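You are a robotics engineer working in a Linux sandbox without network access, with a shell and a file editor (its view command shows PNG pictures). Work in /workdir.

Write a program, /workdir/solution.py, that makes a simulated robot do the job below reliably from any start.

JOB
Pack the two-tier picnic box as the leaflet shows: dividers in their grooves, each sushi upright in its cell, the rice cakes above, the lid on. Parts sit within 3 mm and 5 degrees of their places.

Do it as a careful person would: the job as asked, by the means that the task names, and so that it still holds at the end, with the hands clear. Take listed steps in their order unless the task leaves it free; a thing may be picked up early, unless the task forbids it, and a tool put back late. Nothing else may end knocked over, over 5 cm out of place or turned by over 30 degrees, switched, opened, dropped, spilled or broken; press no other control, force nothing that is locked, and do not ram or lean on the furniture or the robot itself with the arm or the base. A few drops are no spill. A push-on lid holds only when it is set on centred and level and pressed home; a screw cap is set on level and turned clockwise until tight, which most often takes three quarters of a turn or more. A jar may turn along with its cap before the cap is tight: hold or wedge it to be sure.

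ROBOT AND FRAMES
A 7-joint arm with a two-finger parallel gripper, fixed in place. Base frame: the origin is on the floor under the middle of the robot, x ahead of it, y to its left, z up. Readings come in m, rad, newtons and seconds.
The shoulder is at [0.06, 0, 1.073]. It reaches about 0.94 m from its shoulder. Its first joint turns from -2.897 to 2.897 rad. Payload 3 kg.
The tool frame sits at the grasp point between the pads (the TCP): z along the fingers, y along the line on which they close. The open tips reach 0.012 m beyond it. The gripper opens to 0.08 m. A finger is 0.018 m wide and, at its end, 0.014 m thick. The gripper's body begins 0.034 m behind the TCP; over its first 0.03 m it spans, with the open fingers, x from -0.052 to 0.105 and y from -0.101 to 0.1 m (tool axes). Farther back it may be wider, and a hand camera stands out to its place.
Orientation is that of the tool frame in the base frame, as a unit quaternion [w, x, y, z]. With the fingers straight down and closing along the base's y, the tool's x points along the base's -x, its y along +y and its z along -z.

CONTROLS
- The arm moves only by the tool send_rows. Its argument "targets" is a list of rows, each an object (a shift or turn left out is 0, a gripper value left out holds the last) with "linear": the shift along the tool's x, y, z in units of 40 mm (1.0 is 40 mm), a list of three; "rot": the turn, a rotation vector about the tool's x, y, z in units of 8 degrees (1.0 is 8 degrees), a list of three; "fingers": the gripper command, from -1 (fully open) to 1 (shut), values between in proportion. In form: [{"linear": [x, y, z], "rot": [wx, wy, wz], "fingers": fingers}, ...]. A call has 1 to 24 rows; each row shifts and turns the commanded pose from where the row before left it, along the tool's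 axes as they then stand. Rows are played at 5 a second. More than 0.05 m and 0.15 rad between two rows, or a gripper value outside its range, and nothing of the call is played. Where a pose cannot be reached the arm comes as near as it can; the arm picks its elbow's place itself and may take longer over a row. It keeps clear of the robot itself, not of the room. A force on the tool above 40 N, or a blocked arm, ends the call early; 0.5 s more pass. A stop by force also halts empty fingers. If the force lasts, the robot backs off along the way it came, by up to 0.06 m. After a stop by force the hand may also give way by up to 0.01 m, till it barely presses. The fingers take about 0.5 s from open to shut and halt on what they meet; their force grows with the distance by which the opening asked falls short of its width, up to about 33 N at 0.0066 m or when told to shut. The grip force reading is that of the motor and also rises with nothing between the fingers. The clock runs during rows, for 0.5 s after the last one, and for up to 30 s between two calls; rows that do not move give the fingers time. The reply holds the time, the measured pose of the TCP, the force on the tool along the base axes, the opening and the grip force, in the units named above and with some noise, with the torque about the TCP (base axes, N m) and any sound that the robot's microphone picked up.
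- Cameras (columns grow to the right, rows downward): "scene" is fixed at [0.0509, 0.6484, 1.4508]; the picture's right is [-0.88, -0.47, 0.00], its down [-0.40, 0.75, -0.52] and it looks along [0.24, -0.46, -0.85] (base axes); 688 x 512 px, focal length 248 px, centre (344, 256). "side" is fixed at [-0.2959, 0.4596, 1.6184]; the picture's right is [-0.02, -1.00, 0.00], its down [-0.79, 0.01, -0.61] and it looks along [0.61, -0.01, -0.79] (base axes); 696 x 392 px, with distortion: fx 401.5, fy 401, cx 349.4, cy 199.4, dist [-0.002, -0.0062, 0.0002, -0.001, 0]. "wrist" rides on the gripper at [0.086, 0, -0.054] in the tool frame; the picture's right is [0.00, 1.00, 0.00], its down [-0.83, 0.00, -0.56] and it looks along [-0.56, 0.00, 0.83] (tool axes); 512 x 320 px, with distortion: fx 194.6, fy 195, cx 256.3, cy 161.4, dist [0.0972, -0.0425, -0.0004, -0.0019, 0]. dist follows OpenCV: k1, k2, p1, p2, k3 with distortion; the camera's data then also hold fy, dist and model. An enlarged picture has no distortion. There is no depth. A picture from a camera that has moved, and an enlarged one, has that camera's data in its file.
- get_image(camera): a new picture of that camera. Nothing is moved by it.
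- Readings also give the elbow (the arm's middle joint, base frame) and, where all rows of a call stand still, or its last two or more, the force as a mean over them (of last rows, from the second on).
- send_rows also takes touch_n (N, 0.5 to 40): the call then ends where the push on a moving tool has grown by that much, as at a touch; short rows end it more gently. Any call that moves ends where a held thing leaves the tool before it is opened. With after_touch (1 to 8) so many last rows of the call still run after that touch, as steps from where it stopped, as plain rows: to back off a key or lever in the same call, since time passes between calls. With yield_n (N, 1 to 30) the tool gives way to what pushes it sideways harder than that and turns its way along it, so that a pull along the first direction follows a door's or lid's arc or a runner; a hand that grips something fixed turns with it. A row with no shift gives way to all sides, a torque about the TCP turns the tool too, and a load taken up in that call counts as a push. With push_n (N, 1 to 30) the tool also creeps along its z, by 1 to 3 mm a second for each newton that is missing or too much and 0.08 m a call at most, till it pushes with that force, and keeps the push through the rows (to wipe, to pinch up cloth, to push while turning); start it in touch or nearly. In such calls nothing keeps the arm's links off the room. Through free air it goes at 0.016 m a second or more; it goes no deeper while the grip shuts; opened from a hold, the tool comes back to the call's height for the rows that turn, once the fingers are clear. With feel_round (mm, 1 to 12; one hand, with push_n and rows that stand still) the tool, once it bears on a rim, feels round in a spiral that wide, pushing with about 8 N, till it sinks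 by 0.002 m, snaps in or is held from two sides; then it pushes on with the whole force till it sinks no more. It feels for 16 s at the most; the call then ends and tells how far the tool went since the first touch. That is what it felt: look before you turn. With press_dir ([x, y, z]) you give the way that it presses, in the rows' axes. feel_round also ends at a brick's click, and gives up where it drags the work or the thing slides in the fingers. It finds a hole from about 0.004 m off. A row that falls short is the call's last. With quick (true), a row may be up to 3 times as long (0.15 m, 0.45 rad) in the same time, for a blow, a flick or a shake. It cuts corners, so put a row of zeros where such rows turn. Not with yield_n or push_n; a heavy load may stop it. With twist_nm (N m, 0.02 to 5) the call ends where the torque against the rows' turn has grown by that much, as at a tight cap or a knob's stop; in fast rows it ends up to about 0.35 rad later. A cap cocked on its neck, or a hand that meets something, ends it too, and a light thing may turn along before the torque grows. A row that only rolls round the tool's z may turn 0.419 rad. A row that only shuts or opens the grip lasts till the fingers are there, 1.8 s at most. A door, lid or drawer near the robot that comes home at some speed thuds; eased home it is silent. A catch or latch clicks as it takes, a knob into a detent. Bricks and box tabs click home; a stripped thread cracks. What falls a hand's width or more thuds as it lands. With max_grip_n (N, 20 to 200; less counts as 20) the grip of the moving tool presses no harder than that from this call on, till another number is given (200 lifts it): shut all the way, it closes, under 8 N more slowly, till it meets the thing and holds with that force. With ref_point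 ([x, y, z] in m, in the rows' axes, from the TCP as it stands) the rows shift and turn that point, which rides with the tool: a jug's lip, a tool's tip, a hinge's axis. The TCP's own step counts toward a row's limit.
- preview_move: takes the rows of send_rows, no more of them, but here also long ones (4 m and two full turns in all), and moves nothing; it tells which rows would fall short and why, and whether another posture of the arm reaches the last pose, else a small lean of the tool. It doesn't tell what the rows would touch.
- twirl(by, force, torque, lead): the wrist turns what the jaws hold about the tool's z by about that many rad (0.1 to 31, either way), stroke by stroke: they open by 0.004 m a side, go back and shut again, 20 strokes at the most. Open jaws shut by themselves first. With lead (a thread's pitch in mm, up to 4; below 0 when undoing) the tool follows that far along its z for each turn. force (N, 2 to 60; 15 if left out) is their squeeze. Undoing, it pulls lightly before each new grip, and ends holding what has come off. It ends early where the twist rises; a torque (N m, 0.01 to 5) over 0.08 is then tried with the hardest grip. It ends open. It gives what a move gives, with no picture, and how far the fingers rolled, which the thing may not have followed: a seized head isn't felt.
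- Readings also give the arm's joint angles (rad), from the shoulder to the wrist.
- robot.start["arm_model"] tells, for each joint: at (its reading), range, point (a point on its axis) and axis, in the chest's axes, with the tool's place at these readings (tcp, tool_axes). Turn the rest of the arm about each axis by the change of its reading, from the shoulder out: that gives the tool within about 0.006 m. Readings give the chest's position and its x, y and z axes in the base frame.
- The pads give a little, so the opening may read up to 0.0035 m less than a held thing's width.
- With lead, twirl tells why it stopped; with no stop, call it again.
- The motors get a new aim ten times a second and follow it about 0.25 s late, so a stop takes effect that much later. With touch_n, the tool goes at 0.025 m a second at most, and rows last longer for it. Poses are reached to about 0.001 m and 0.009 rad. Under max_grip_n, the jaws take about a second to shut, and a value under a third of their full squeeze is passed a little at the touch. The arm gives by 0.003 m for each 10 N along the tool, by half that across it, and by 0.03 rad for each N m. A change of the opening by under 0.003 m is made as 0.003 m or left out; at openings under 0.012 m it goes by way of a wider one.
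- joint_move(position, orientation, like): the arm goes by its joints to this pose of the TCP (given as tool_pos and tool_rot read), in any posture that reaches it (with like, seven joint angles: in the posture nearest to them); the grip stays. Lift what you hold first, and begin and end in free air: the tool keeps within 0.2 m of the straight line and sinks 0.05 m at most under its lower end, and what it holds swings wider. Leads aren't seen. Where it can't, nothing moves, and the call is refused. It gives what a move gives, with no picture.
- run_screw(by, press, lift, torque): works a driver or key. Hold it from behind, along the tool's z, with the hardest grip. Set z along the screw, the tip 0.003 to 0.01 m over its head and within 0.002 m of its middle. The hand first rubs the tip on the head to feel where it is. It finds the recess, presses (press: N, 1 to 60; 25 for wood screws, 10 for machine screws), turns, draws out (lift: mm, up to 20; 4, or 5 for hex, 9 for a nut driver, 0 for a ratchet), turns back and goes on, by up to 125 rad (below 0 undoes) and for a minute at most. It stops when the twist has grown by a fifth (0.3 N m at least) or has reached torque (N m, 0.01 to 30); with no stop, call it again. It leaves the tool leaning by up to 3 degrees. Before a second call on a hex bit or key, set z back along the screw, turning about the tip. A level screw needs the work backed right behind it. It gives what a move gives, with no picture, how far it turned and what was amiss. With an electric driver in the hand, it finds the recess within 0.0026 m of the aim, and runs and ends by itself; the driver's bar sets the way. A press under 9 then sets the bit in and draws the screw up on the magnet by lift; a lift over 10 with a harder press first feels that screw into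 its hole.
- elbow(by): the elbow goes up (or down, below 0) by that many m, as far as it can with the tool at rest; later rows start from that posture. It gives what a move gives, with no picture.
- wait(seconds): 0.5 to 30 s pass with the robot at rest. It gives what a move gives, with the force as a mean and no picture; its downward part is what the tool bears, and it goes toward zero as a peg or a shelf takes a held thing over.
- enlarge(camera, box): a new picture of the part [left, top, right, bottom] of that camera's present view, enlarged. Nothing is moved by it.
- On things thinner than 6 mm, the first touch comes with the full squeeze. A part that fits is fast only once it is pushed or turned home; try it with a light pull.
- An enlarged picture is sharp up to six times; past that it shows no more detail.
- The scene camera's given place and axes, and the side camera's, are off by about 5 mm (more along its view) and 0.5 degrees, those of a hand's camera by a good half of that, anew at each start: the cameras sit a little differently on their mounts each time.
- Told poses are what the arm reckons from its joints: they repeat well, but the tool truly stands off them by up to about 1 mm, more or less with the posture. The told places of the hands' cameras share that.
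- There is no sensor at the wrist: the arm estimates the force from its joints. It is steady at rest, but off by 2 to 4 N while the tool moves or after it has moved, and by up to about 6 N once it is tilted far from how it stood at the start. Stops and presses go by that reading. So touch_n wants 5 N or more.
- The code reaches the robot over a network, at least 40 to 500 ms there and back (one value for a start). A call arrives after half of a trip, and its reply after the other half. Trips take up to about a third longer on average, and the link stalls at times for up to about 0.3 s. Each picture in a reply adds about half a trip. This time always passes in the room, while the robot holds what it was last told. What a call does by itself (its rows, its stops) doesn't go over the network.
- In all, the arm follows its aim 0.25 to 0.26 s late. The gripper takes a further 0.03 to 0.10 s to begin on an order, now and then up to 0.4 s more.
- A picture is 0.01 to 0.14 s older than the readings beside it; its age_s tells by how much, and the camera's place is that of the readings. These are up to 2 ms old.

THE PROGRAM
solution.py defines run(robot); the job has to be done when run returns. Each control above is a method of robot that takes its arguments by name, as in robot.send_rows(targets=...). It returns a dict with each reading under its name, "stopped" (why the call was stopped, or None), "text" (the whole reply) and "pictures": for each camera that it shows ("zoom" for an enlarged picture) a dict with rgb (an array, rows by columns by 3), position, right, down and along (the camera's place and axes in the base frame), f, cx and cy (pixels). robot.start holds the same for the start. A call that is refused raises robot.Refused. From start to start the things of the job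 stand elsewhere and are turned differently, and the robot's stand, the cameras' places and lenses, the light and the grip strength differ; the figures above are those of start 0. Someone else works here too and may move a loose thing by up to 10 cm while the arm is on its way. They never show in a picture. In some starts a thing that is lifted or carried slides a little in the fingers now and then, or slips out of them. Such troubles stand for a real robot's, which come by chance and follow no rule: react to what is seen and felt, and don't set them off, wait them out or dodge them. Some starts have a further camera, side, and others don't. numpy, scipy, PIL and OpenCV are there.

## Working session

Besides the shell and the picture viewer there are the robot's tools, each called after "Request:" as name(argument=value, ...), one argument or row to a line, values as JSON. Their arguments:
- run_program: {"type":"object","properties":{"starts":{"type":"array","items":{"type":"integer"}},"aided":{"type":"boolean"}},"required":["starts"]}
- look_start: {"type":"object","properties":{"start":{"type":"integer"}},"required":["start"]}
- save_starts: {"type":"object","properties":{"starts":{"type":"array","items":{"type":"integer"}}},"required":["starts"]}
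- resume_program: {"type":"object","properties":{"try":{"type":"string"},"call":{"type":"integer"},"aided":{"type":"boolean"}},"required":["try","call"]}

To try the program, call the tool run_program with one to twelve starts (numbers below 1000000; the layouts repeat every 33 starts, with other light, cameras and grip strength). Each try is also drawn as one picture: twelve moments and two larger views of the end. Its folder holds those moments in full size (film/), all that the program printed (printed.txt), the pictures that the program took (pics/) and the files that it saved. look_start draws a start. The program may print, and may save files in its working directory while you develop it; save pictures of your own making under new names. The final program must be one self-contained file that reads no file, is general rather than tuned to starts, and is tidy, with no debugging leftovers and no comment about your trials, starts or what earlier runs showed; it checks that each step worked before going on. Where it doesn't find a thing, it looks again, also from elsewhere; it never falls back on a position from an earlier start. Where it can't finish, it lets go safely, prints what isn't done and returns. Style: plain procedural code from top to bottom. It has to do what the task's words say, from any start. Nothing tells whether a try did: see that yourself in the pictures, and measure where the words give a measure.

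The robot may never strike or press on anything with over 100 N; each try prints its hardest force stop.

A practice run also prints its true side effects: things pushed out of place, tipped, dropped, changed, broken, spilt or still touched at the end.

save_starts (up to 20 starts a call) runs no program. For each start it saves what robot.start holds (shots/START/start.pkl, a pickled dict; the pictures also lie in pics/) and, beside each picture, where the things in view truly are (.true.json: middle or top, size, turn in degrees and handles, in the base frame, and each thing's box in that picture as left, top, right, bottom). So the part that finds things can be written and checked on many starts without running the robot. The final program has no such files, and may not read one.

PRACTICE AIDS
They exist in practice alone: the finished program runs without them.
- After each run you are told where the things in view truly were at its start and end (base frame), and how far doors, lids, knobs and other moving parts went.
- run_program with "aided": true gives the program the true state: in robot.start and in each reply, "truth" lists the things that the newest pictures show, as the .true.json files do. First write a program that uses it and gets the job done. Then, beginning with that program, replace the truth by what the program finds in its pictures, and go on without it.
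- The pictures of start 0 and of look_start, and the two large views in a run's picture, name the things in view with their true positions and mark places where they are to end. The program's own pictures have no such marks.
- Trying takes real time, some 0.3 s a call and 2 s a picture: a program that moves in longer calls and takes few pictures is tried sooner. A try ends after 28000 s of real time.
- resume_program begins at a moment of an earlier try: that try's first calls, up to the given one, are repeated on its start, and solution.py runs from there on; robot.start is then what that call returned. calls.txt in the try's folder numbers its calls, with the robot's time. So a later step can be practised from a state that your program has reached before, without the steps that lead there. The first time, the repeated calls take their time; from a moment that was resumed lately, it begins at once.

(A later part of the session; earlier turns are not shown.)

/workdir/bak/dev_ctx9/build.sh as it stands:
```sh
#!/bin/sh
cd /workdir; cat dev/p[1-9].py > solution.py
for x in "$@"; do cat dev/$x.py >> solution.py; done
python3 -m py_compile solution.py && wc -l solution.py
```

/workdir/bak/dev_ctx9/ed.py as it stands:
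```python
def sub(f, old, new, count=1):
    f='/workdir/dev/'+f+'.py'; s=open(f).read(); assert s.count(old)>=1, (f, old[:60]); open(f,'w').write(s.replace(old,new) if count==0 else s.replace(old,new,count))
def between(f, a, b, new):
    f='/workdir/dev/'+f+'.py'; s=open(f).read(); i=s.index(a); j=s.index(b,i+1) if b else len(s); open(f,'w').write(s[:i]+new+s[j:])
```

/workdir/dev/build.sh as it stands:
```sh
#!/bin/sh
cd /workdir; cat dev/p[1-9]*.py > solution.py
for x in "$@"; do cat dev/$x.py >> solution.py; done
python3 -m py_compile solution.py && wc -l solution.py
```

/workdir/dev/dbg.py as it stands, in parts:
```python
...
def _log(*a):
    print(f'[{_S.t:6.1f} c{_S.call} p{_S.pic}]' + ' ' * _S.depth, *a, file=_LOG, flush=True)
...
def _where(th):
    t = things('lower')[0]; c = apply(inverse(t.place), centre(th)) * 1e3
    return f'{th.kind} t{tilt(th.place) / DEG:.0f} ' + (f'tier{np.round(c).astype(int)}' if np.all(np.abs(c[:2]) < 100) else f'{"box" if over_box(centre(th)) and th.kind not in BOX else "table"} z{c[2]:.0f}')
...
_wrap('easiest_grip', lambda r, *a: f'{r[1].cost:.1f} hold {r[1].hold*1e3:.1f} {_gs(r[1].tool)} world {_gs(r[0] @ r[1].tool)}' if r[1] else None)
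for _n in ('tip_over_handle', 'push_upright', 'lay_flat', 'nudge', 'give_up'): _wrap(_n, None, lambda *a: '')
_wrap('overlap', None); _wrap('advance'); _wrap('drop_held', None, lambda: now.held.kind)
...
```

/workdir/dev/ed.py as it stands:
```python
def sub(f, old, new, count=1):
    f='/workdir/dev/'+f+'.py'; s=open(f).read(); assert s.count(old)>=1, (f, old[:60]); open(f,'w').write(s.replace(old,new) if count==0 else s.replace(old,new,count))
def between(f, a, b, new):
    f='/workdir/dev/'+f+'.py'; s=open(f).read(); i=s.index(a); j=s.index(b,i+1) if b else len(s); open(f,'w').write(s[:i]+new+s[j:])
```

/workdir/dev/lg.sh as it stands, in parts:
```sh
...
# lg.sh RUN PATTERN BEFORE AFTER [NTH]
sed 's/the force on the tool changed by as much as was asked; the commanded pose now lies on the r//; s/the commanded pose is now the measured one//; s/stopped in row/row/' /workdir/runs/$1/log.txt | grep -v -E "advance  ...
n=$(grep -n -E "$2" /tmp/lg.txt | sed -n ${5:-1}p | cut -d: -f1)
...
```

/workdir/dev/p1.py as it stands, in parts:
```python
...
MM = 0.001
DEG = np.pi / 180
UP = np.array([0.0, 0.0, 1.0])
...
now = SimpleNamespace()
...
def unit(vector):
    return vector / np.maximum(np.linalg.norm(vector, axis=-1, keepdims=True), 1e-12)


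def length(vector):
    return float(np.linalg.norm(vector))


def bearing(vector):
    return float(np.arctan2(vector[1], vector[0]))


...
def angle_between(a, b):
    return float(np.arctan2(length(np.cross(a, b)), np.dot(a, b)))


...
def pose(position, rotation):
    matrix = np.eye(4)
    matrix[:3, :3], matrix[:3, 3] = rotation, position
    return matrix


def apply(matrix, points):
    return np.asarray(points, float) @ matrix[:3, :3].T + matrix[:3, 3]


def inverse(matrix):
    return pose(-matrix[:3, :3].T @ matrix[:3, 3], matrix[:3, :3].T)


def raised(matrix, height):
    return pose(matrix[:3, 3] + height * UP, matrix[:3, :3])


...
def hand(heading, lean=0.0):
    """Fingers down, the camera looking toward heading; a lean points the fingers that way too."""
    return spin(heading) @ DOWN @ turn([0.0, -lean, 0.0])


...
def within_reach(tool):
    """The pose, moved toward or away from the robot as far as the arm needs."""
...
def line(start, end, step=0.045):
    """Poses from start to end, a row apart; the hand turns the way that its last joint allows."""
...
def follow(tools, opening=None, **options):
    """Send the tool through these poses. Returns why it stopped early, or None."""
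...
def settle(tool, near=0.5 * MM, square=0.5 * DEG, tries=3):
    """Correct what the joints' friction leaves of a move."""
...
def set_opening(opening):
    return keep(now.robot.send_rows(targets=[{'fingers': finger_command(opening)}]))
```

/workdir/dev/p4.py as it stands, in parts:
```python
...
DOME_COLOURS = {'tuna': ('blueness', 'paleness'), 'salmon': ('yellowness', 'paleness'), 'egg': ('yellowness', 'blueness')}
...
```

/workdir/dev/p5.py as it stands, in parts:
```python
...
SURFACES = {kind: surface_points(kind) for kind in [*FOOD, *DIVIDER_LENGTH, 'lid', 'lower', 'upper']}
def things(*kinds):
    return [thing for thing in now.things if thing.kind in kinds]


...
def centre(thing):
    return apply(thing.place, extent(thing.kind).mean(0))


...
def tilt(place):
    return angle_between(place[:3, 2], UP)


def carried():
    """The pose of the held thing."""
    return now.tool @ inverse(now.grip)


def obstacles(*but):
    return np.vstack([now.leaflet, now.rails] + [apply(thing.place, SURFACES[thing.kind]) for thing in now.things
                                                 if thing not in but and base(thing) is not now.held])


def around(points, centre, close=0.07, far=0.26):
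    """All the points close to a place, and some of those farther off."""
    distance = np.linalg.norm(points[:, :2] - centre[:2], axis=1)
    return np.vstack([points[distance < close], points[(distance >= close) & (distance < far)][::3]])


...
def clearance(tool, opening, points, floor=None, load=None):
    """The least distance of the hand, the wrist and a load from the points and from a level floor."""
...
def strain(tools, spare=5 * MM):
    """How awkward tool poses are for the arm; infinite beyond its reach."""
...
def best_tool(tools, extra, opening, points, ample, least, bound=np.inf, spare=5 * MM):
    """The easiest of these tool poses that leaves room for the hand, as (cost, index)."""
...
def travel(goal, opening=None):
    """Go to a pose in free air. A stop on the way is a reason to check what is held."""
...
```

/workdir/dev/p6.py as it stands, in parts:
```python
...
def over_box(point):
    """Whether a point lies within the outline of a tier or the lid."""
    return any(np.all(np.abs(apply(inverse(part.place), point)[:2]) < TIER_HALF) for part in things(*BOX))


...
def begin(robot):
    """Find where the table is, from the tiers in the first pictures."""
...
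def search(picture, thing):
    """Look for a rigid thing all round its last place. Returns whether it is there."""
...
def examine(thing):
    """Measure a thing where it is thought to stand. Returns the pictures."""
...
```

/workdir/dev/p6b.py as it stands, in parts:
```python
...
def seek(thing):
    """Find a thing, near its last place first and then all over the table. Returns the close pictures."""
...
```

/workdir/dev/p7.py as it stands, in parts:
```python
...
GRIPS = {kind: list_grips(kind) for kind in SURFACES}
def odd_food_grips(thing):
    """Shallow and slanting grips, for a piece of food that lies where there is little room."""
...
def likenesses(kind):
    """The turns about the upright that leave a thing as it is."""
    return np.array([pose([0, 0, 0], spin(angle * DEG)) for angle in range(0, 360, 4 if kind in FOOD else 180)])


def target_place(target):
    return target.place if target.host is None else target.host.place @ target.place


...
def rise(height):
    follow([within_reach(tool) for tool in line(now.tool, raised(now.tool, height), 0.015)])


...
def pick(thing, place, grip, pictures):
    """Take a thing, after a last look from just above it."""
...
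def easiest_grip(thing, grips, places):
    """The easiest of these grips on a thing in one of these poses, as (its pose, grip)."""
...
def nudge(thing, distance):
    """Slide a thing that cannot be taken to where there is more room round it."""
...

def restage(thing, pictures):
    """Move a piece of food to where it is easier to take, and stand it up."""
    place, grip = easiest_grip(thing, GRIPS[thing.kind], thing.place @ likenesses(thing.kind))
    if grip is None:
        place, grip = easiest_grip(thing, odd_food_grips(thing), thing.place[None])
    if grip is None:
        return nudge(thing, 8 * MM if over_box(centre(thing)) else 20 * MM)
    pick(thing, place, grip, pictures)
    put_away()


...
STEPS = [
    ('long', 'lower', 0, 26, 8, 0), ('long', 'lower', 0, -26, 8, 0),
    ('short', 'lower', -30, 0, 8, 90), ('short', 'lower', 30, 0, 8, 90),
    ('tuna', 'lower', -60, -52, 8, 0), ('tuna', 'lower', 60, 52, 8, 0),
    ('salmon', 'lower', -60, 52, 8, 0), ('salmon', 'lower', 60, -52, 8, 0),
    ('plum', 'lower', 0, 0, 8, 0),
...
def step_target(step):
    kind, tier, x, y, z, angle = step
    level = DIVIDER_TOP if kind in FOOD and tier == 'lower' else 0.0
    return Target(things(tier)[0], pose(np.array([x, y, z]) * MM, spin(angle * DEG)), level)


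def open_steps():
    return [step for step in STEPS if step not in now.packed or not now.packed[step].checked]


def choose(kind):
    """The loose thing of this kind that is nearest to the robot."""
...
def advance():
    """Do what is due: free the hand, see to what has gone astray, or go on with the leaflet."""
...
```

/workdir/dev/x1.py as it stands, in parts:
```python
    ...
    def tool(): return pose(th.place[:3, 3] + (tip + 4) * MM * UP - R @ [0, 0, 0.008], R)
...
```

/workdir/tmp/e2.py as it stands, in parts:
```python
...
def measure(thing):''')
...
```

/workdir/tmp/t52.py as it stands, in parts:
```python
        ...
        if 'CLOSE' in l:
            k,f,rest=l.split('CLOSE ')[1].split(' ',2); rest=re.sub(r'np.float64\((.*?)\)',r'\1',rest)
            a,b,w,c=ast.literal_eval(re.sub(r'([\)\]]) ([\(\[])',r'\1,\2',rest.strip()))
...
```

```bash
cd /workdir && python3 - <<'E'
import sys; sys.path.insert(0,'dev')
from ed import *
sub('p7','''def restage(thing, pictures):
    """Move a piece of food to where it is easier to take, and stand it up."""
    place, grip = easiest_grip(thing, GRIPS[thing.kind], thing.place @ likenesses(thing.kind))
    if grip is None:
        place, grip = easiest_grip(thing, odd_food_grips(thing), thing.place[None])
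    if grip is None:
        return nudge(thing, 8 * MM if over_box(centre(thing)) else 20 * MM)
''','''STROKE = [(-7, -6), (-7, 4), (0, 4), (5, 4.5), (9, 5), (13, 6), (17, 7.5), (21, 9)]


def roll_over(thing):
    """Stroke the top of a toppled piece with the shut fingers, so that it rolls toward upright."""
    way = -unit(thing.place[:3, 2] * [1, 1, 0])
    top = np.r_[centre(thing)[:2], apply(thing.place, SURFACES[thing.kind])[:, 2].max()]
    points, best = around(obstacles(thing), top), (np.inf, None)
    for heading, lean in product(np.arange(0, 360, 30) * DEG, np.arange(-24, 25, 6) * DEG):
        rotation = hand(bearing(way) + heading, lean)
        tip = rotation @ [9 * MM * np.sign(lean), 0, 12 * MM]
        path = [pose(top + (ahead * way - depth * UP) * MM - tip, rotation) for ahead, depth in STROKE]
        free = [tool for tool in path if clearance(tool, 0, points) > MM and strain(tool) < np.inf]
        cost = strain(path[0]) + 8 * abs(lean) + 2 * abs(np.sin(heading)) - len(free)
        if len(free) > 2 and cost < best[0]:
            best = cost, free
    if best[1] is None:
        return nudge(thing, 8 * MM)
    path = best[1]
    travel(within_reach(raised(path[0], 0.025)), 0)
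    follow(line(now.tool, raised(path[0], 6 * MM), 0.01))
    settle(raised(path[0], 6 * MM))
    follow([tool for a, b in zip([now.tool, *path], path) for tool in line(a, b, 0.003)] + path[-1:], touch_n=14)
    rise(0.025)


def restage(thing, pictures):
    """Move a piece of food to where it is easier to take, and stand it up."""
    place, grip = easiest_grip(thing, GRIPS[thing.kind], thing.place @ likenesses(thing.kind))
    if grip is None and thing.kind in DOME_COLOURS and tilt(thing.place) > 20 * DEG:
        return roll_over(thing)
    if grip is None:
        place, grip = easiest_grip(thing, odd_food_grips(thing), thing.place[None])
    if grip is None:
        return nudge(thing, 8 * MM if over_box(centre(thing)) else 20 * MM)
''')
sub('dbg',"('tip_over_handle',","('roll_over', 'tip_over_handle',")
E
cat > dev/x18.py <<'E'

# ---- experiment: topple domes in their cells, and roll them upright
_VARS = {'flat': [(-8, -6), (-8, 4), (0, 4), (4, 4), (8, 4), (12, 4), (16, 4), (20, 4)],
         'arc': [(-7, -6), (-7, 4), (0, 4), (5, 4.5), (9, 5), (13, 6), (17, 7.5), (21, 9)],
         'light': [(-7, -6), (-7, 2), (0, 2), (5, 2.5), (9, 3), (13, 4), (17, 5.5), (21, 7)],
         'edge': [(12, -6), (12, 3), (14, 5), (16, 7), (18, 9), (20, 11), (22, 13)]}
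def _tt(th):
    T = [t for t in _S.truth if th.kind in t['name']]
    return min(T, key=lambda t: length(centre(th) - t['centre'])) if T else None
def _exp(robot):
    global STROKE
    now.packed, now.outline, now.held = {}, None, None
    begin(robot); rng = np.random.default_rng(int(now.table_bearing * 1e6) % 1000)
    while len(open_steps()) > 16: 
        try: advance()
        except Trouble: pass
    for step in [s for s in STEPS if s[0] in DOME_COLOURS]:
      try:
        target = step_target(step); th = choose(step[0]); pics = examine(th)
        grips = [g for g in GRIPS[th.kind] if 20 * DEG < angle_between(g.tool[:3, 2], -UP) < 45 * DEG and g.tool[0, 2] < 0]
        place, grip = easiest_grip(th, grips, th.place[None] @ likenesses(th.kind)[:1]) 
        if grip is None: place, grip = easiest_grip(th, grips, th.place @ likenesses(th.kind))
        if grip is None: continue
        pick(th, place, grip, pics); goal = target_place(target)[:3, 3] + 66 * MM * UP
        tools = np.array([pose(goal - hand(h, l) @ [0, 0, 8 * MM], hand(h, l)) for h in np.arange(0, 360, 15) * DEG for l in np.array([-50, -40, 35]) * DEG])
        cost = np.array([-tilt(t @ inverse(now.grip)) * 8 for t in tools]) + rng.random(len(tools)) * 2
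        i = best_tool(tools, cost, 0.045, around(obstacles(), goal), 4 * MM, 2 * MM)[1]
        travel(tools[i]); _log('EXP drop tilt', tilt(carried()) / DEG); set_opening(0.045); now.held = None
        th.place = target_place(target); th.astray = True; rise(0.05); name = None
        for n in range(6):
            if not measure(th): seek(th)
            t = _tt(th); tier = things('lower')[0]
            _log('EXP', name, th.kind, 'true', t and t['tilt'], _where(th), 'axis', round(bearing(tier.place[:3, :3].T @ th.place[:3, 2]) / DEG), 'cell', step[2:4])
            if tilt(th.place) < 20 * DEG or n == 5 or not over_box(centre(th)): break
            name = rng.choice(list(_VARS)); STROKE = _VARS[name]; roll_over(th)
        th.host, th.astray = target.host, False
      except Trouble as e:
        _log('EXP trouble', e)
        if now.held: set_opening(0.06); now.held.host = target.host; now.held = None
_run = _exp
E
dev/build.sh dbg x18
```

```text
2526 solution.py
```

Request:
run_program(
  starts=[1,4,9,13],
  aided=true,
)

```text
start 1: the program ran to its end; ended at 712 s after 403 calls; force stops 0; side effects: none; picture: runs/043_start1/film.png
truly, at the start (base frame, m): lower tier middle [0.548, 0.336, 0.767], turned -45.0 degrees; upper tier middle [0.775, 0.144, 0.765], turned -36.0 degrees; picnic box lid middle [0.39, 0.513, 0.754], turned -45.0 degrees; long notched divider middle [0.463, 0.25, 0.756], turned -45.0 degrees; long notched divider middle [0.443, 0.23, 0.756], turned -45.0 degrees; short notched divider middle [0.423, 0.211, 0.756], turned -45.0 degrees; short notched divider middle [0.403, 0.191, 0.756], turned -45.0 degrees; plain divider middle [0.383, 0.171, 0.756], turned -45.0 degrees; salmon sushi middle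 [0.279, 0.244, 0.754], turned -139.0 degrees; salmon sushi middle [0.134, 0.621, 0.754], turned -92.0 degrees; tuna sushi middle [0.083, 0.433, 0.754], turned 29.0 degrees; tuna sushi middle [0.236, 0.482, 0.764], turned 151.0 degrees; egg sushi middle [0.06, 0.545, 0.754], turned -128.0 degrees; egg sushi middle [0.325, 0.29, 0.764], turned 148.0 degrees; cucumber roll middle [0.243, 0.655, 0.753], turned 113.0 degrees; cucumber roll middle [0.145, 0.407, 0.759], turned -17.0 degrees
truly, at the end (base frame, m): lower tier middle [0.548, 0.336, 0.767], turned -45.0 degrees; upper tier middle [0.775, 0.144, 0.765], turned -36.0 degrees; picnic box lid middle [0.39, 0.513, 0.754], turned -45.0 degrees; long notched divider middle [0.53, 0.317, 0.762], turned -45.0 degrees; long notched divider middle [0.567, 0.354, 0.762], turned -45.0 degrees; short notched divider middle [0.57, 0.314, 0.762], turned 45.0 degrees; short notched divider middle [0.527, 0.357, 0.762], turned 45.0 degrees; plain divider middle [0.383, 0.171, 0.756], turned -45.0 degrees; salmon sushi middle [0.528, 0.419, 0.764], turned 27.0 degrees; salmon sushi middle [0.565, 0.25, 0.764], turned -117.0 degrees; tuna sushi middle [0.482, 0.338, 0.764], turned 17.0 degrees; tuna sushi middle [0.641, 0.326, 0.764], turned 128.0 degrees; egg sushi middle [0.523, 0.295, 0.764], turned -144.0 degrees; egg sushi middle [0.598, 0.37, 0.764], turned 163.0 degrees; cucumber roll middle [0.243, 0.655, 0.753], turned 113.0 degrees; cucumber roll middle [0.145, 0.407, 0.759], turned -17.0 degrees

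start 4: the program ran to its end; ended at 708 s after 399 calls; force stops 0; side effects: none; picture: runs/043_start4/film.png
truly, at the start (base frame, m): lower tier middle [0.537, 0.396, 0.767], turned 111.0 degrees; upper tier middle [0.712, 0.209, 0.765], turned 133.0 degrees; picnic box lid middle [0.381, 0.572, 0.754], turned -144.0 degrees; long notched divider middle [0.427, 0.286, 0.756], turned -45.0 degrees; long notched divider middle [0.407, 0.266, 0.756], turned -45.0 degrees; short notched divider middle [0.387, 0.246, 0.756], turned -45.0 degrees; short notched divider middle [0.368, 0.226, 0.756], turned -45.0 degrees; plain divider middle [0.348, 0.206, 0.756], turned -45.0 degrees; salmon sushi middle [0.038, 0.601, 0.754], turned -16.0 degrees; salmon sushi middle [0.195, 0.403, 0.764], turned -112.0 degrees; tuna sushi middle [0.151, 0.37, 0.754], turned 127.0 degrees; tuna sushi middle [0.114, 0.677, 0.754], turned -51.0 degrees; egg sushi middle [0.309, 0.361, 0.764], turned 26.0 degrees; egg sushi middle [0.254, 0.649, 0.754], turned 83.0 degrees; cucumber roll middle [0.206, 0.304, 0.753], turned 156.0 degrees; cucumber roll middle [0.137, 0.445, 0.763], turned 63.0 degrees
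truly, at the end (base frame, m): lower tier middle [0.539, 0.396, 0.767], turned 111.0 degrees; upper tier middle [0.712, 0.209, 0.765], turned 133.0 degrees; picnic box lid middle [0.381, 0.572, 0.754], turned -144.0 degrees; long notched divider middle [0.515, 0.387, 0.762], turned -69.0 degrees; long notched divider middle [0.563, 0.406, 0.762], turned -69.0 degrees; short notched divider middle [0.55, 0.369, 0.762], turned 21.0 degrees; short notched divider middle [0.529, 0.425, 0.762], turned 21.0 degrees; plain divider middle [0.348, 0.206, 0.756], turned -45.0 degrees; salmon sushi middle [0.515, 0.334, 0.764], turned 42.0 degrees; salmon sushi middle [0.574, 0.474, 0.764], turned -93.0 degrees; tuna sushi middle [0.473, 0.434, 0.764], turned 133.0 degrees; tuna sushi middle [0.613, 0.373, 0.764], turned 16.0 degrees; egg sushi middle [0.592, 0.427, 0.764], turned 81.0 degrees; egg sushi middle [0.501, 0.37, 0.764], turned 25.0 degrees; cucumber roll middle [0.206, 0.304, 0.753], turned 156.0 degrees; cucumber roll middle [0.137, 0.445, 0.763], turned 63.0 degrees

start 9: the program ran to its end; ended at 774 s after 435 calls; force stops 0; side effects: none; picture: runs/043_start9/film.png
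truly, at the start (base frame, m): lower tier middle [0.583, 0.3, 0.767], turned -45.0 degrees; upper tier middle [0.793, 0.154, 0.765], turned -44.0 degrees; picnic box lid middle [0.417, 0.488, 0.754], turned -47.0 degrees; long notched divider middle [0.498, 0.215, 0.756], turned -45.0 degrees; long notched divider middle [0.478, 0.195, 0.756], turned -45.0 degrees; short notched divider middle [0.458, 0.175, 0.756], turned -45.0 degrees; short notched divider middle [0.438, 0.155, 0.756], turned -45.0 degrees; plain divider middle [0.419, 0.136, 0.756], turned -45.0 degrees; salmon sushi middle [0.307, 0.598, 0.754], turned 50.0 degrees; salmon sushi middle [0.144, 0.537, 0.754], turned -29.0 degrees; tuna sushi middle [0.388, 0.33, 0.764], turned -78.0 degrees; tuna sushi middle [0.204, 0.318, 0.754], turned 44.0 degrees; egg sushi middle [0.248, 0.481, 0.764], turned -165.0 degrees; egg sushi middle [0.286, 0.229, 0.754], turned -164.0 degrees; cucumber roll middle [0.3, 0.416, 0.763], turned 30.0 degrees; cucumber roll middle [0.134, 0.38, 0.753], turned 104.0 degrees
truly, at the end (base frame, m): lower tier middle [0.582, 0.301, 0.767], turned -45.0 degrees; upper tier middle [0.793, 0.154, 0.765], turned -44.0 degrees; picnic box lid middle [0.417, 0.488, 0.754], turned -47.0 degrees; long notched divider middle [0.564, 0.283, 0.762], turned -45.0 degrees; long notched divider middle [0.601, 0.32, 0.762], turned -45.0 degrees; short notched divider middle [0.604, 0.281, 0.762], turned 45.0 degrees; short notched divider middle [0.562, 0.323, 0.762], turned 45.0 degrees; plain divider middle [0.419, 0.136, 0.756], turned -45.0 degrees; salmon sushi middle [0.586, 0.235, 0.764], turned 130.0 degrees; salmon sushi middle [0.587, 0.375, 0.764], turned -55.0 degrees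; tuna sushi middle [0.668, 0.287, 0.764], turned -126.0 degrees; tuna sushi middle [0.514, 0.306, 0.764], turned 60.0 degrees; egg sushi middle [0.559, 0.262, 0.764], turned -168.0 degrees; egg sushi middle [0.633, 0.337, 0.764], turned -154.0 degrees; cucumber roll middle [0.3, 0.416, 0.763], turned 30.0 degrees; cucumber roll middle [0.134, 0.38, 0.753], turned 104.0 degrees

start 13: the program ran to its end; ended at 1508 s after 737 calls; force stops 0; side effects: none; picture: runs/043_start13/film.png
truly, at the start (base frame, m): lower tier middle [0.619, 0.336, 0.767], turned -45.0 degrees; upper tier middle [0.821, 0.166, 0.765], turned -44.0 degrees; picnic box lid middle [0.453, 0.523, 0.754], turned -47.0 degrees; long notched divider middle [0.533, 0.25, 0.756], turned -45.0 degrees; long notched divider middle [0.513, 0.23, 0.756], turned -45.0 degrees; short notched divider middle [0.494, 0.211, 0.756], turned -45.0 degrees; short notched divider middle [0.474, 0.191, 0.756], turned -45.0 degrees; plain divider middle [0.454, 0.171, 0.756], turned -45.0 degrees; salmon sushi middle [0.234, 0.638, 0.754], turned 150.0 degrees; salmon sushi middle [0.388, 0.397, 0.764], turned -165.0 degrees; tuna sushi middle [0.238, 0.37, 0.754], turned -125.0 degrees; tuna sushi middle [0.36, 0.326, 0.764], turned -88.0 degrees; egg sushi middle [0.41, 0.716, 0.754], turned -7.0 degrees; egg sushi middle [0.173, 0.584, 0.754], turned -149.0 degrees; cucumber roll middle [0.294, 0.502, 0.763], turned 65.0 degrees; cucumber roll middle [0.349, 0.238, 0.753], turned 178.0 degrees
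truly, at the end (base frame, m): lower tier middle [0.619, 0.336, 0.767], turned -45.0 degrees; upper tier middle [0.821, 0.166, 0.765], turned -44.0 degrees; picnic box lid middle [0.452, 0.523, 0.754], turned -47.0 degrees; long notched divider middle [0.601, 0.318, 0.762], turned -45.0 degrees; long notched divider middle [0.638, 0.355, 0.762], turned -45.0 degrees; short notched divider middle [0.641, 0.316, 0.762], turned 45.0 degrees; short notched divider middle [0.598, 0.358, 0.762], turned 45.0 degrees; plain divider middle [0.494, 0.21, 0.756], turned 135.0 degrees; salmon sushi middle [0.234, 0.638, 0.754], turned 150.0 degrees; salmon sushi middle [0.388, 0.397, 0.764], turned -165.0 degrees; tuna sushi middle [0.238, 0.37, 0.754], turned -125.0 degrees; tuna sushi middle [0.36, 0.326, 0.764], turned -88.0 degrees; egg sushi middle [0.41, 0.716, 0.754], turned -7.0 degrees; egg sushi middle [0.173, 0.584, 0.754], turned -149.0 degrees; cucumber roll middle [0.294, 0.502, 0.763], turned 65.0 degrees; cucumber roll middle [0.349, 0.238, 0.753], turned 178.0 degrees
seek
    raise Stuck(f'the {thing.kind} piece is not to be found')
<run_path>.Stuck: the short piece is not to be found
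```

```bash
cd /workdir; for s in 1 4 9; do grep -E "EXP" runs/043_start$s/log.txt | sed 's/^\[ *\([0-9]*\)\.[0-9][^]]*\] */\1 /' | cut -c1-110; echo; done
```

```text
306 EXP drop tilt 59.11576241065106
344 EXP None tuna true 0 tuna t0 tier[-48 -45  23] axis 64 cell (-60, -52)
374 EXP drop tilt 58.88513258227685
416 EXP None tuna true 0 tuna t0 tier[73 59 23] axis 63 cell (60, 52)
460 EXP drop tilt 59.22004317529436
496 EXP None salmon true 0 salmon t4 tier[-72  44  23] axis 137 cell (-60, 52)
535 EXP drop tilt 58.76315349817058
575 EXP None salmon true 0 salmon t0 tier[ 73 -48  23] axis 63 cell (60, -52)
604 EXP drop tilt 59.48048747670294
638 EXP None egg true 28 egg t28 tier[11 58 26] axis -86 cell (0, 52)
658 EXP edge egg true 0 egg t0 tier[11 59 21] axis 64 cell (0, 52)
698 EXP drop tilt 58.90902705017332
712 EXP None egg true 0 egg t13 tier[ 12 -47  22] axis 26 cell (0, -52)

287 EXP drop tilt 58.70489733726481
299 EXP None tuna true 51 tuna t49 tier[-60 -46  26] axis -114 cell (-60, -52)
318 EXP edge tuna true 0 tuna t0 tier[-59 -48  22] axis 158 cell (-60, -52)
358 EXP drop tilt 59.25704428798891
389 EXP None tuna true 0 tuna t0 tier[49 61 22] axis 158 cell (60, 52)
423 EXP drop tilt 58.84877892667778
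433 EXP None salmon true 39 salmon t36 tier[-57  59  27] axis -68 cell (-60, 52)
457 EXP arc salmon true 0 salmon t0 tier[-59  61  22] axis 157 cell (-60, 52)
495 EXP drop tilt 59.14308044923007
530 EXP None salmon true 38 salmon t36 tier[ 49 -47  26] axis -100 cell (60, -52)
553 EXP flat salmon true 0 salmon t0 tier[ 50 -45  21] axis 158 cell (60, -52)
587 EXP drop tilt 58.967861744942375
617 EXP None egg true 32 egg t32 tier[-11  59  25] axis -105 cell (0, 52)
638 EXP arc egg true 0 egg t0 tier[-9 61 22] axis 157 cell (0, 52)
668 EXP drop tilt 58.614164736123094
681 EXP None egg true 29 egg t28 tier[ 11 -46  25] axis -74 cell (0, -52)
707 EXP flat egg true 0 egg t0 tier[ 11 -45  22] axis 157 cell (0, -52)

361 EXP drop tilt 58.958787864831805
375 EXP None tuna true 47 tuna t48 tier[-56 -47  28] axis -119 cell (-60, -52)
399 EXP flat tuna true 0 tuna t0 tier[-52 -45  24] axis -150 cell (-60, -52)
438 EXP drop tilt 59.51648563109764
449 EXP None tuna true 0 tuna t34 tier[72 50 23] axis -13 cell (60, 52)
478 EXP light tuna true 0 tuna t0 tier[70 50 24] axis -151 cell (60, 52)
517 EXP drop tilt 59.21306990744897
531 EXP None salmon true 28 salmon t28 tier[-51  53  27] axis 180 cell (-60, 52)
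558 EXP flat salmon true 0 salmon t4 tier[-49  55  24] axis 104 cell (-60, 52)
595 EXP drop tilt 59.06512339830126
629 EXP None salmon true 0 salmon t0 tier[ 49 -44  23] axis -151 cell (60, -52)
664 EXP drop tilt 58.99036057368113
675 EXP None egg true 0 egg t58 tier[10 59 23] axis -58 cell (0, 52)
702 EXP flat egg true 0 egg t3 tier[10 60 23] axis 102 cell (0, 52)
733 EXP drop tilt 58.596642485182024
773 EXP None egg true 0 egg t0 tier[ 11 -45  24] axis -150 cell (0, -52)
```

```bash
cd /workdir && grep -n -E "TROUBLE|seek ->|pack ==|put_away|tip_over|push_up|lay_flat|nudge" runs/043_start13/log.txt | grep -v -E "advance TROUBLE|pack TROUBLE" | sed 's/   */ /g' | cut -c1-130 | head -50
```

```text
44:[ 78.5 c45 p21] pack ==================== ('long', 'lower', 0, 26, 8, 0)
64:[ 122.6 c73 p29] pack ==================== ('long', 'lower', 0, -26, 8, 0)
83:[ 167.1 c100 p37] pack ==================== ('short', 'lower', -30, 0, 8, 90)
105:[ 232.9 c139 p47] pack ==================== ('short', 'lower', 30, 0, 8, 90)
286:[ 711.7 c370 p134] seek -> short t144 table z24 (52.6s)
290:[ 729.8 c379 p135] lay_flat 
304:[ 785.5 c403 p141] seek -> short t89 box z10 (3.6s)
309:[ 813.1 c414 p144] tip_over_handle 
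322:[ 858.9 c436 p151] seek -> short t22 box z20 (3.4s)
325:[ 866.1 c440 p153] push_upright 
328:[ 888.2 c451 p154] put_away 
```

```bash
cd /workdir && sed -n 105,135p runs/043_start13/log.txt | sed 's/^\[ *\([0-9]*\)\.[0-9] /[\1 /; s/   */ /g; s/the force on the tool changed by as much as was asked; the commanded pose now lies on the r//' | cut -c1-170; echo ...; sed -n 135,420p runs/043_start13/log.txt | grep -v notches | sed 's/^\[ *\([0-9]*\)\.[0-9] /[\1 /; s/   */ /g;  s/the force on the tool changed by as much as was asked; the commanded pose now lies on the r//' | cut -c1-150 | head -120
```

```text
[232 c139 p47] pack ==================== ('short', 'lower', 30, 0, 8, 90)
[232 c139 p47] plan -> 0.1 lean 0 at [ 8.5 0. 24. ] worldlean 0 (0.0s)
[236 c141 p48] fit examine short share 0.87 d[-0.5 0.1 -0. ] r[-0. -0. 0.1] ERR[-0.6 0.9 -0.2] tilt0 dyaw0.3
[236 c141 p48] plan -> 0.1 lean 0 at [ 8.5 0. 24. ] worldlean 0 (0.0s)
[241 c143 p49] fit pick short share 0.88 d[ 0. -0. -0.] r[ 0. -0. -0.] ERR[-0.6 0.9 -0.2] tilt0 dyaw0.3
[241 c143 p49] fit pick short share 0.57 d[-0.1 -0.5 0. ] r[-0. -0. -0.4] ERR[-1.1 0.6 -0.2] tilt0 dyaw-0.1
[248 c149 p50] fit check_grip short share 0.96 d[ 0. -0.2 0. ] r[ 0. -0. 0.7] ERR[-2.3 0.6 -0.8] tilt0 dyaw0.6
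[248 c149 p50] pick -> opening 3.2 squeeze 32.8 (0.1s)
[252 c151 p51] fit refit lower share 0.80 d[0.5 0.4 0. ] r[-0. 0. 0.1] ERR[ 0.2 1.4 -0.1] tilt0 dyaw0.2
[253 c153 p52] fit check_grip short share 0.93 d[-0. -0.1 0. ] r[0. 0. 0.1] ERR[-0.3 0.5 -0.8] tilt0 dyaw0.4
[253 c154 p53] fit match_end short share 1.00 d[ 0.8 0. -0. ] r[-0. 0. -0.] ERR[ 0.1 1. -0.8] tilt0 dyaw0.4
[253 c154 p53] fit match_end lower share 1.00 d[ 0. 0.3 -0. ] r[-0. -0. -0.] ERR[ 0.4 1.6 -0.1] tilt0 dyaw0.2
[263 c159 p53] STOP send_rows 12 {'touch_n': 10} stopped in row 10:  F [0.1 0.7 2.2]
[263 c159 p53] let_go short rel lower [30.2 -0.4 8. ] y89.8 t0.0 F[0.1 0.7 2.2] open 3.2 sq 32.9
[278 c167 p55] fit refit lower share 1.00 d[-0.7 -0.9 0. ] r[-0. 0. -0.1] ERR[-0.7 1.4 -0.1] tilt0 dyaw0.1
[278 c167 p55] fit inspect short share 0.80 d[-0.3 0.3 3. ] r[-0.2 0.3 -0.2] ERR[-1.9 0.3 2.8] tilt0 dyaw-0.1
[278 c167 p55] inspect -> [-0.3 0.3 3. ] y-0.2 t0.4 share 0.80 (0.2s)
[278 c167 p55] drag [ 0. 0. -0.] 3.0
[297 c179 p57] fit refit lower share 1.00 d[0.4 0.1 0. ] r[-0. 0. 0.] ERR[-0.3 1.2 -0. ] tilt0 dyaw0.1
[297 c179 p57] fit inspect short share 0.81 d[-0.3 0.4 1.9] r[-0.1 0.2 -0.2] ERR[-1.6 0.2 1.7] tilt0 dyaw-0.1
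[297 c179 p57] inspect -> [-0.3 0.4 1.9] y-0.2 t0.3 share 0.81 (0.2s)
[297 c179 p57] drag [ 0. -0. -0.] 3.0
[316 c191 p59] fit refit lower share 0.99 d[-0.2 -0. 0. ] r[-0. 0. 0.] ERR[-0.5 1.4 -0. ] tilt0 dyaw0.2
[316 c191 p59] fit inspect short share 0.81 d[-0.4 0.3 2.2] r[-0.3 0.2 -0.2] ERR[-1.7 0.2 2. ] tilt0 dyaw-0.1
[316 c191 p59] inspect -> [-0.4 0.3 2.2] y-0.2 t0.3 share 0.81 (0.2s)
[316 c191 p59] drag [ 0. 0. -0.] 3.0
[327 c198 p59] pack TROUBLE the short piece does not sit right
[327 c198 p59] advance TROUBLE the short piece does not sit right
[337 c204 p62] locate -> short 0.04 [629.8 302.3 761.3] y-135.5 t15.5 ERR[-12.6 -10.8 10.7] tilt0 dyaw-0.5 (0.8s)
[350 c211 p65] locate -> short 0.06 [454.2 65.2 764.2] y-27.9 t26.8 (0.8s)
[358 c217 p68] locate -> short 0.10 [466.9 32.2 765.8] y138.1 t94.1 (0.9s)
...
[358 c217 p68] locate -> short 0.10 [466.9 32.2 765.8] y138.1 t94.1 (0.9s)
[358 c217 p68] fit_freely -> short 0.45 [421.1 -4.4 863.5] y164.6 t66.0 (2.1s)
[358 c217 p68] locate -> short 0.02 [388.1 362.6 791.9] y144.5 t138.4 (0.9s)
[378 c224 p71] locate -> short 0.01 [625.6 338.9 759.5] y41.7 t141.6 ERR[-10.5 17.4 -11.8] tilt0 dyaw-3.3 (0.9s)
[390 c230 p74] locate -> short 0.08 [377.2 130.1 762.7] y-1.5 t15.2 (0.9s)
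[407 c237 p77] locate -> short 0.01 [413.2 100.3 769.7] y-47.3 t171.4 (0.9s)
[407 c237 p77] fit_freely -> short 0.48 [383. 152.3 735.6] y-44.6 t155.9 (1.7s)
[407 c237 p77] locate -> short 0.06 [375.8 130.4 764.4] y151.9 t17.9 (0.9s)
[416 c243 p80] locate -> short 0.09 [398.4 112. 768.7] y130.6 t111.6 (0.9s)
[416 c243 p80] fit_freely -> short 0.52 [413.3 133.6 717.9] y135.6 t25.5 (1.7s)
[416 c243 p80] locate -> short 0.02 [371.4 185.8 759.9] y170.1 t29.3 (0.8s)
[426 c249 p83] locate -> short 0.06 [381.4 145.8 764.4] y-49.6 t96.7 (0.9s)
[426 c249 p83] fit_freely -> short 0.47 [391.7 128.5 717.6] y-44.6 t105.4 (1.8s)
[440 c255 p86] locate -> short 0.09 [342.1 68.9 791.5] y-23.8 t136.8 (1.0s)
[449 c261 p89] locate -> short 0.07 [375.2 37.6 747.9] y122.4 t53.7 (1.0s)
[449 c261 p89] fit_freely -> short 0.30 [332. 51.4 911.8] y100.6 t53.1 (2.0s)
[449 c261 p89] locate -> short 0.06 [305.7 96.2 754.7] y-26.0 t107.9 (0.9s)
[468 c268 p92] locate -> short 0.23 [ 499.7 -154.7 791.1] y176.1 t57.0 (0.8s)
[485 c275 p95] locate -> short 0.08 [ 557. -162.5 761.4] y132.3 t105.6 (0.8s)
[485 c275 p95] fit_freely -> short 0.05 [ 477.7 -174.7 820. ] y2.6 t115.7 (1.6s)
[485 c275 p95] locate -> short 0.17 [ 435.7 -151.7 785.6] y34.4 t106.7 (0.9s)
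[499 c282 p98] locate -> short 0.09 [ 485. -150.4 755.3] y-60.0 t89.7 (1.0s)
[499 c282 p98] fit_freely -> short 0.25 [ 363.5 -194.3 797.6] y-142.3 t31.9 (1.9s)
[499 c282 p98] locate -> short 0.17 [ 510. -221.7 791.1] y66.9 t89.6 (0.9s)
[516 c289 p101] locate -> short 0.10 [ 501.3 -241.3 767.1] y107.9 t59.2 (0.9s)
[516 c289 p101] fit_freely -> short 0.11 [ 490.5 -236.3 788.7] y-115.5 t34.7 (1.8s)
[538 c297 p104] locate -> short 0.19 [313.6 210.7 770.8] y152.4 t31.2 (0.9s)
[555 c304 p107] locate -> short 0.02 [334.8 163.3 751.3] y-47.8 t24.5 (1.0s)
[555 c304 p107] fit_freely -> short 0.24 [338.2 197.8 740.4] y-49.9 t27.8 (1.9s)
[555 c304 p107] locate -> short 0.08 [319.8 222.8 783.7] y131.6 t156.0 (0.9s)
[572 c311 p110] locate -> short 0.05 [321.3 176.7 758.7] y140.3 t32.5 (0.9s)
[572 c311 p110] fit_freely -> short 0.19 [334.2 155. 780.5] y134.6 t105.9 (1.9s)
[572 c311 p110] locate -> short 0.08 [287.6 219.1 776.6] y38.3 t54.6 (0.9s)
[589 c318 p113] locate -> short 0.19 [ 437.9 -455. 771.2] y151.6 t38.7 (1.0s)
[601 c323 p115] POSTURE elbow [-0.1 0.5 -0.8 2. 0.5 0.8 0.8] [-0.5 0.4 -0.4 2.1 0.2 0.7 1. ]
[608 c326 p116] locate -> short 0.23 [ 440.1 -493.4 780.8] y-36.0 t80.5 (0.9s)
[608 c326 p116] fit_freely -> short 0.06 [ 409.7 -463.3 770.6] y-33.5 t107.5 (1.7s)
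[608 c326 p116] locate -> short 0.16 [ 453.1 -406.4 764.7] y-33.6 t48.0 (0.9s)
[624 c333 p119] locate -> short 0.24 [ 443.2 -448.4 782.5] y-35.1 t81.8 (0.9s)
[624 c333 p119] fit_freely -> short 0.06 [ 440.6 -389.6 755.9] y-43.1 t136.6 (1.6s)
[624 c333 p119] locate -> short 0.19 [ 368.6 -428.3 779. ] y-39.6 t48.3 (0.8s)
[641 c340 p122] locate -> short 0.23 [ 367.5 -469.9 781.9] y-42.5 t86.4 (1.0s)
[641 c340 p122] fit_freely -> short 0.06 [ 363.8 -425.7 793.9] y-40.0 t136.3 (1.9s)
[649 c343 p123] POSTURE elbow [-0.5 -0.5 1.4 2.6 0.7 0.8 0.4] [-0.3 -0.2 1.2 2.6 0.3 0.7 0.6]
[655 c346 p124] POSTURE elbow [-0.5 0.4 0.9 2.2 -0.4 0.8 -1.5] [-0.4 0.3 0.7 2.2 -0.3 0.8 -1.5]
[659 c348 p125] locate -> short 0.11 [366.4 78.2 761.8] y-151.0 t22.7 (1.0s)
[662 c349 p125] POSTURE elbow [-0. 0.8 0.9 1.5 -0.7 1.1 -2.9] [ 0.4 0.6 0.4 1.6 -0.3 1. -3.1]
[677 c356 p128] locate -> short 0.06 [400.1 46.1 745.1] y97.3 t60.7 (0.9s)
[677 c356 p128] fit_freely -> short 0.20 [382.5 73.7 777.1] y32.9 t102.7 (1.8s)
[677 c356 p128] locate -> short 0.10 [425.2 35.5 795.4] y5.3 t157.3 (0.9s)
[694 c363 p131] locate -> short 0.08 [475.5 34.2 774.3] y-54.9 t104.6 (1.0s)
[694 c363 p131] fit_freely -> short 0.47 [500.9 29.8 696.3] y-44.8 t36.8 (1.8s)
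[694 c363 p131] locate -> short 0.07 [459.2 174.4 789.4] y140.8 t166.3 (1.0s)
[711 c370 p134] locate -> short -0.01 [490.1 140.4 742.6] y-44.9 t18.5 (1.0s)
[711 c370 p134] fit_freely -> short 0.56 [446.6 165.8 775.2] y135.2 t143.7 (2.0s)
[711 c370 p134] seek -> short t144 table z24 (52.6s)
[711 c370 p134] landed -> False (0.0s)
[711 c370 p134] easiest_grip -> 6.9 hold 0.0 lean 168 at [0. 2.5 0.3] world lean 24 at [448.1 167.3 776.5] (0.1s)
[729 c379 p135] fit check_grip short share 0.95 d[-0. 0.1 0. ] r[-0. -0. -0.4] 
[729 c379 p135] lay_flat 
[731 c380 p135] POSTURE elbow [ 2.1 -0.8 -2.1 2.6 -2. 0.3 -0.6] [ 2.5 -0.5 -2.4 2.5 -2.3 0. -0.1]
[741 c383 p135] POSTURE joint_move [ 1.1 -0.4 -0.6 2.2 -0.2 1.3 0.2] [ 0.4 -0.3 0. 2.2 0. 1.3 -0. ]
[752 c386 p135] STOP send_rows 10 {'touch_n': 8} stopped in row 10:  F [-1.3 -0.7 3. ]
[752 c386 p135] let_go short rel lower [-252.3 65.5 39.6] y178.5 t165.8 F[-1.3 -0.7 3. ] open 2.2 sq 33.0
[773 c396 p138] locate -> short 0.51 [496.4 565.4 759.3] y135.0 t84.1 (1.0s)
[785 c403 p141] locate -> short 0.60 [494.9 563.5 755.9] y135.3 t96.2 (1.1s)
[785 c403 p141] fit_freely -> short 0.84 [475.3 551.2 751.7] y133.6 t88.8 (2.0s)
[785 c403 p141] seek -> short t89 box z10 (3.6s)
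[785 c403 p141] landed -> False (0.0s)
[785 c403 p141] easiest_grip -> 3.3 hold 0.0 lean 90 at [ -6.3 -15.8 11.8] world lean 10 at [479.5 563.9 767.8] (0.1s)
[795 c407 p143] fit examine lid share 0.83 d[-2.6 -0.8 -0. ] r[ 0. 0. -0.1] ERR[-1.4 1.3 -0. ] tilt0 dyaw0.2
[813 c414 p144] fit check_grip short share 0.23 d[ 0. -0.2 0. ] r[ 0. 0. -0.2] 
[813 c414 p144] tip_over_handle 
[821 c417 p145] fit check_grip short share 0.45 d[-0. -0.3 0. ] r[ 0. 0. -0.2] 
[826 c418 p145] STOP send_rows 22 {'touch_n': 6} stopped in row 21:  F [-0.7 0.8 2.4]
[826 c419 p145] let_go short rel lower [-247.8 35.3 25. ] y178.0 t89.8 F[0.7 0.7 1. ] open 22.8 sq 33.1
[847 c429 p148] locate -> short 0.44 [466.7 540.9 761.3] y131.1 t45.5 (1.0s)
[858 c436 p151] locate -> short 0.42 [463.4 540.6 756.3] y133.1 t70.9 (1.0s)
[858 c436 p151] fit_freely -> short 0.74 [462.8 537.9 751.5] y132.8 t21.5 (2.0s)
[858 c436 p151] seek -> short t22 box z20 (3.4s)
[858 c436 p151] landed -> False (0.0s)
[866 c440 p153] fit examine lid share 0.63 d[ 0.2 -1.2 -0. ] r[ 0. -0. -0.1] ERR[-0.7 1.3 -0. ] tilt0 dyaw0.1
[866 c440 p153] push_upright 
[876 c443 p153] STOP send_rows 15 {'touch_n': 6} stopped in row 15:  F [-1.6 -0.3 2.5]
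[888 c451 p154] fit check_grip short share 0.83 d[-0. -0.2 0. ] r[0. 0. 0.4] 
[888 c451 p154] put_away 
[892 c453 p155] fit check_grip short share 0.97 d[-0. -0.1 -0. ] r[ 0. -0. 0.] 
[901 c458 p155] STOP send_rows 12 {'touch_n': 10} stopped in row 9: o F [-1. 1.5 0.6]
[901 c458 p155] let_go short rel lower [ -0.9 -177. 2.8] y179.8 t0.2 F[-1. 1.5 0.6] open 2.8 sq 33.0
[910 c464 p157] find_dividers -> ['short', 'plain'] (0.3s)
[925 c471 p160] locate -> short 0.05 [396.7 76.8 794.1] y-61.1 t149.8 (1.0s)
[938 c478 p163] locate -> short 0.04 [406.8 42. 766.7] y-61.7 t107.9 (1.0s)
[955 c485 p166] locate -> short 0.07 [452.1 71.8 776.9] y-156.7 t21.1 (1.0s)
[967 c491 p168] POSTURE elbow [ 0.9 -0.2 -0.8 2.7 -0.3 0.6 -1.6] [ 0.9 -0.2 -0.8 2.7 -0.3 0.6 -1.6]
[969 c493 p169] locate -> short 0.02 [479.8 35.7 765.5] y-46.1 t140.8 (1.0s)
[969 c493 p169] fit_freely -> short 0.47 [453.8 95.2 716.7] y-44.6 t163.7 (1.8s)
[969 c493 p169] locate -> short 0.06 [364.4 124.8 765.2] y-152.1 t19.3 (0.9s)
[986 c500 p172] locate -> short 0.04 [398.7 92. 761.6] y128.0 t100.7 (1.0s)
[986 c500 p172] fit_freely -> short 0.45 [423.2 128. 716.3] y135.3 t116.2 (1.8s)
[986 c500 p172] locate -> short 0.08 [503.9 59.4 792.2] y-19.4 t156.8 (0.9s)
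[992 c503 p173] POSTURE elbow [ 1. 0. -0.9 2.6 0. 0.6 -1.5] [ 1. 0. -0.9 2.6 0. 0.6 -1.5]
[1004 c508 p175] locate -> short 0.01 [492.4 25.9 767.7] y135.9 t153.6 (0.9s)
[1004 c508 p175] fit_freely -> short 0.20 [514.5 7.4 732.6] y134.8 t20.6 (1.8s)
[1022 c515 p178] locate -> short 0.13 [433. 63.5 763.7] y12.2 t13.6 (1.0s)
[1025 c516 p178] POSTURE elbow [ 1.7 0.2 -1. 2.5 0.4 0.5 1.2] [ 1.4 0.2 -0.7 2.5 0.2 0.5 1.3]
[1028 c519 p179] POSTURE elbow [ 1. -0.3 -0.9 2.8 -0.4 0.6 1.5] [ 0.8 -0.2 -0.6 2.8 -0.3 0.6 1.4]
[1036 c523 p180] POSTURE elbow [ 1.3 -0.4 -1.2 2.8 -0.7 0.6 -1.5] [ 1. -0.3 -0.9 2.8 -0.4 0.6 -1.7]
[1039 c525 p181] locate -> short 0.08 [455.2 30.3 762.9] y-55.3 t89.0 (1.0s)
[1039 c525 p181] fit_freely -> short 0.48 [513. 38.7 716.7] y-45.0 t104.3 (1.9s)
[1039 c525 p181] locate -> short 0.07 [464.9 76. 741.8] y173.8 t15.7 (1.0s)
[1044 c528 p182] POSTURE elbow [ 1. -0. -0.9 2.7 -0.1 0.5 -1.2] [ 1. -0. -0.9 2.7 -0.1 0.5 -1.2]
[1056 c533 p184] locate -> short 0.02 [480.1 36.1 742.2] y-43.5 t17.7 (0.9s)
[1056 c533 p184] fit_freely -> short 0.37 [502.2 15.1 730.2] y-44.7 t113.2 (1.8s)
[1056 c533 p184] locate -> short 0.08 [539. 16.7 775.9] y-48.3 t149.1 (0.9s)
[1065 c539 p187] locate -> short 0.10 [499.3 -20.8 752.1] y-58.1 t70.0 (0.9s)
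[1065 c539 p187] fit_freely -> short 0.62 [469.3 -18.3 965.8] y-96.3 t107.1 (2.0s)
[1080 c545 p190] locate -> short 0.10 [344.6 67.4 784.1] y136.9 t129.1 (0.9s)
[1094 c551 p192] POSTURE elbow [ 1.3 -1. -1.1 2.8 -1. 1.2 -2.6] [ 0.3 -0.5 -0.1 2.9 -0. 0.7 -3.3]
[1100 c554 p193] locate -> short 0.05 [351.5 46.5 786.5] y110.7 t147.4 (0.9s)
[1100 c554 p193] fit_freely -> short 0.06 [358.9 53.1 795.2] y116.4 t113.0 (1.8s)
```

```bash
cd /workdir && cat > tmp/t71.py <<'E'
import re,glob,numpy as np,collections
D=collections.defaultdict(list)
for f in sorted(glob.glob('runs/0[34][0-9]_start*/log.txt')):
    if int(f[5:8])<36: continue
    L=open(f).read().split('\n')
    for a,b in zip(L,L[1:]):
        m=re.search(r'fit inspect (long|short|plain|upper|lid) share (\S+)',a); n=re.search(r'inspect -> \[(.*?)\] y(\S+) t(\S+)',b)
        if m and n:
            v=np.array(n[1].split(),float); D[m[1]].append((np.hypot(*v[:2]),v[2],float(n[3]),f[5:16]))
for k,v in D.items():
    a=np.array([x[:3] for x in v])
    print(k,len(v),'shift',np.percentile(a[:,0],[50,90,100]).round(1),'z',np.percentile(a[:,1],[0,10,50,90,100]).round(1),'tilt',np.percentile(a[:,2],[50,90,100]).round(1),[(round(x[0],1),x[1],x[2],x[3]) for x in v if x[1]+x[2]*1.5>1.7 or x[0]>2][:8])
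E
python3 tmp/t71.py | sed 's/np.float64//g'
```

```text
long 71 shift [0.6 1.4 3.4] z [-1.  -0.2  0.8  1.8  2.3] tilt [0.3 0.6 0.8] [((0.5), (1.2), 0.8, '038_start9/'), ((1.3), (1.7), 0.7, '038_start9/'), ((0.1), (1.7), 0.2, '039_start73'), ((0.3), (1.6), 0.2, '039_start73'), ((1.4), (2.3), 0.5, '039_start76'), ((0.3), (1.7), 0.4, '039_start76'), ((2.0), (1.2), 0.5, '039_start80'), ((0.2), (1.3), 0.3, '039_start81')]
short 69 shift [0.6 1.2 1.9] z [-1.7 -0.7  0.7  1.9  3. ] tilt [0.3 0.5 1.2] [((1.1), (0.5), 1.2, '038_start1/'), ((0.3), (2.3), 0.3, '038_start13'), ((0.4), (2.4), 0.1, '038_start13'), ((0.2), (1.6), 0.3, '038_start13'), ((0.4), (1.6), 0.4, '038_start13'), ((1.0), (1.9), 0.3, '038_start4/'), ((0.6), (1.7), 0.1, '038_start4/'), ((1.5), (1.4), 0.5, '038_start4/')]
upper 20 shift [0.6 1.2 1.8] z [-0.8 -0.7 -0.4  0.   0.1] tilt [0.4 0.5 0.7] []
plain 22 shift [0.5 0.8 1.5] z [-1.2 -1.   0.   1.6  2.4] tilt [0.3 0.4 0.5] [((0.8), (2.4), 0.3, '038_start13'), ((0.5), (1.8), 0.3, '038_start13'), ((0.4), (1.6), 0.3, '038_start13'), ((0.5), (1.3), 0.3, '038_start9/')]
lid 20 shift [1.1 2.4 3.7] z [-1.3 -1.2 -0.5  0.1  1.6] tilt [0.4 0.9 1.2] [((2.1), (-1.0), 0.6, '039_start66'), ((2.3), (-0.3), 0.1, '039_start69'), ((3.4), (1.6), 1.2, '039_start80'), ((3.7), (0.4), 0.9, '041_start66')]
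```

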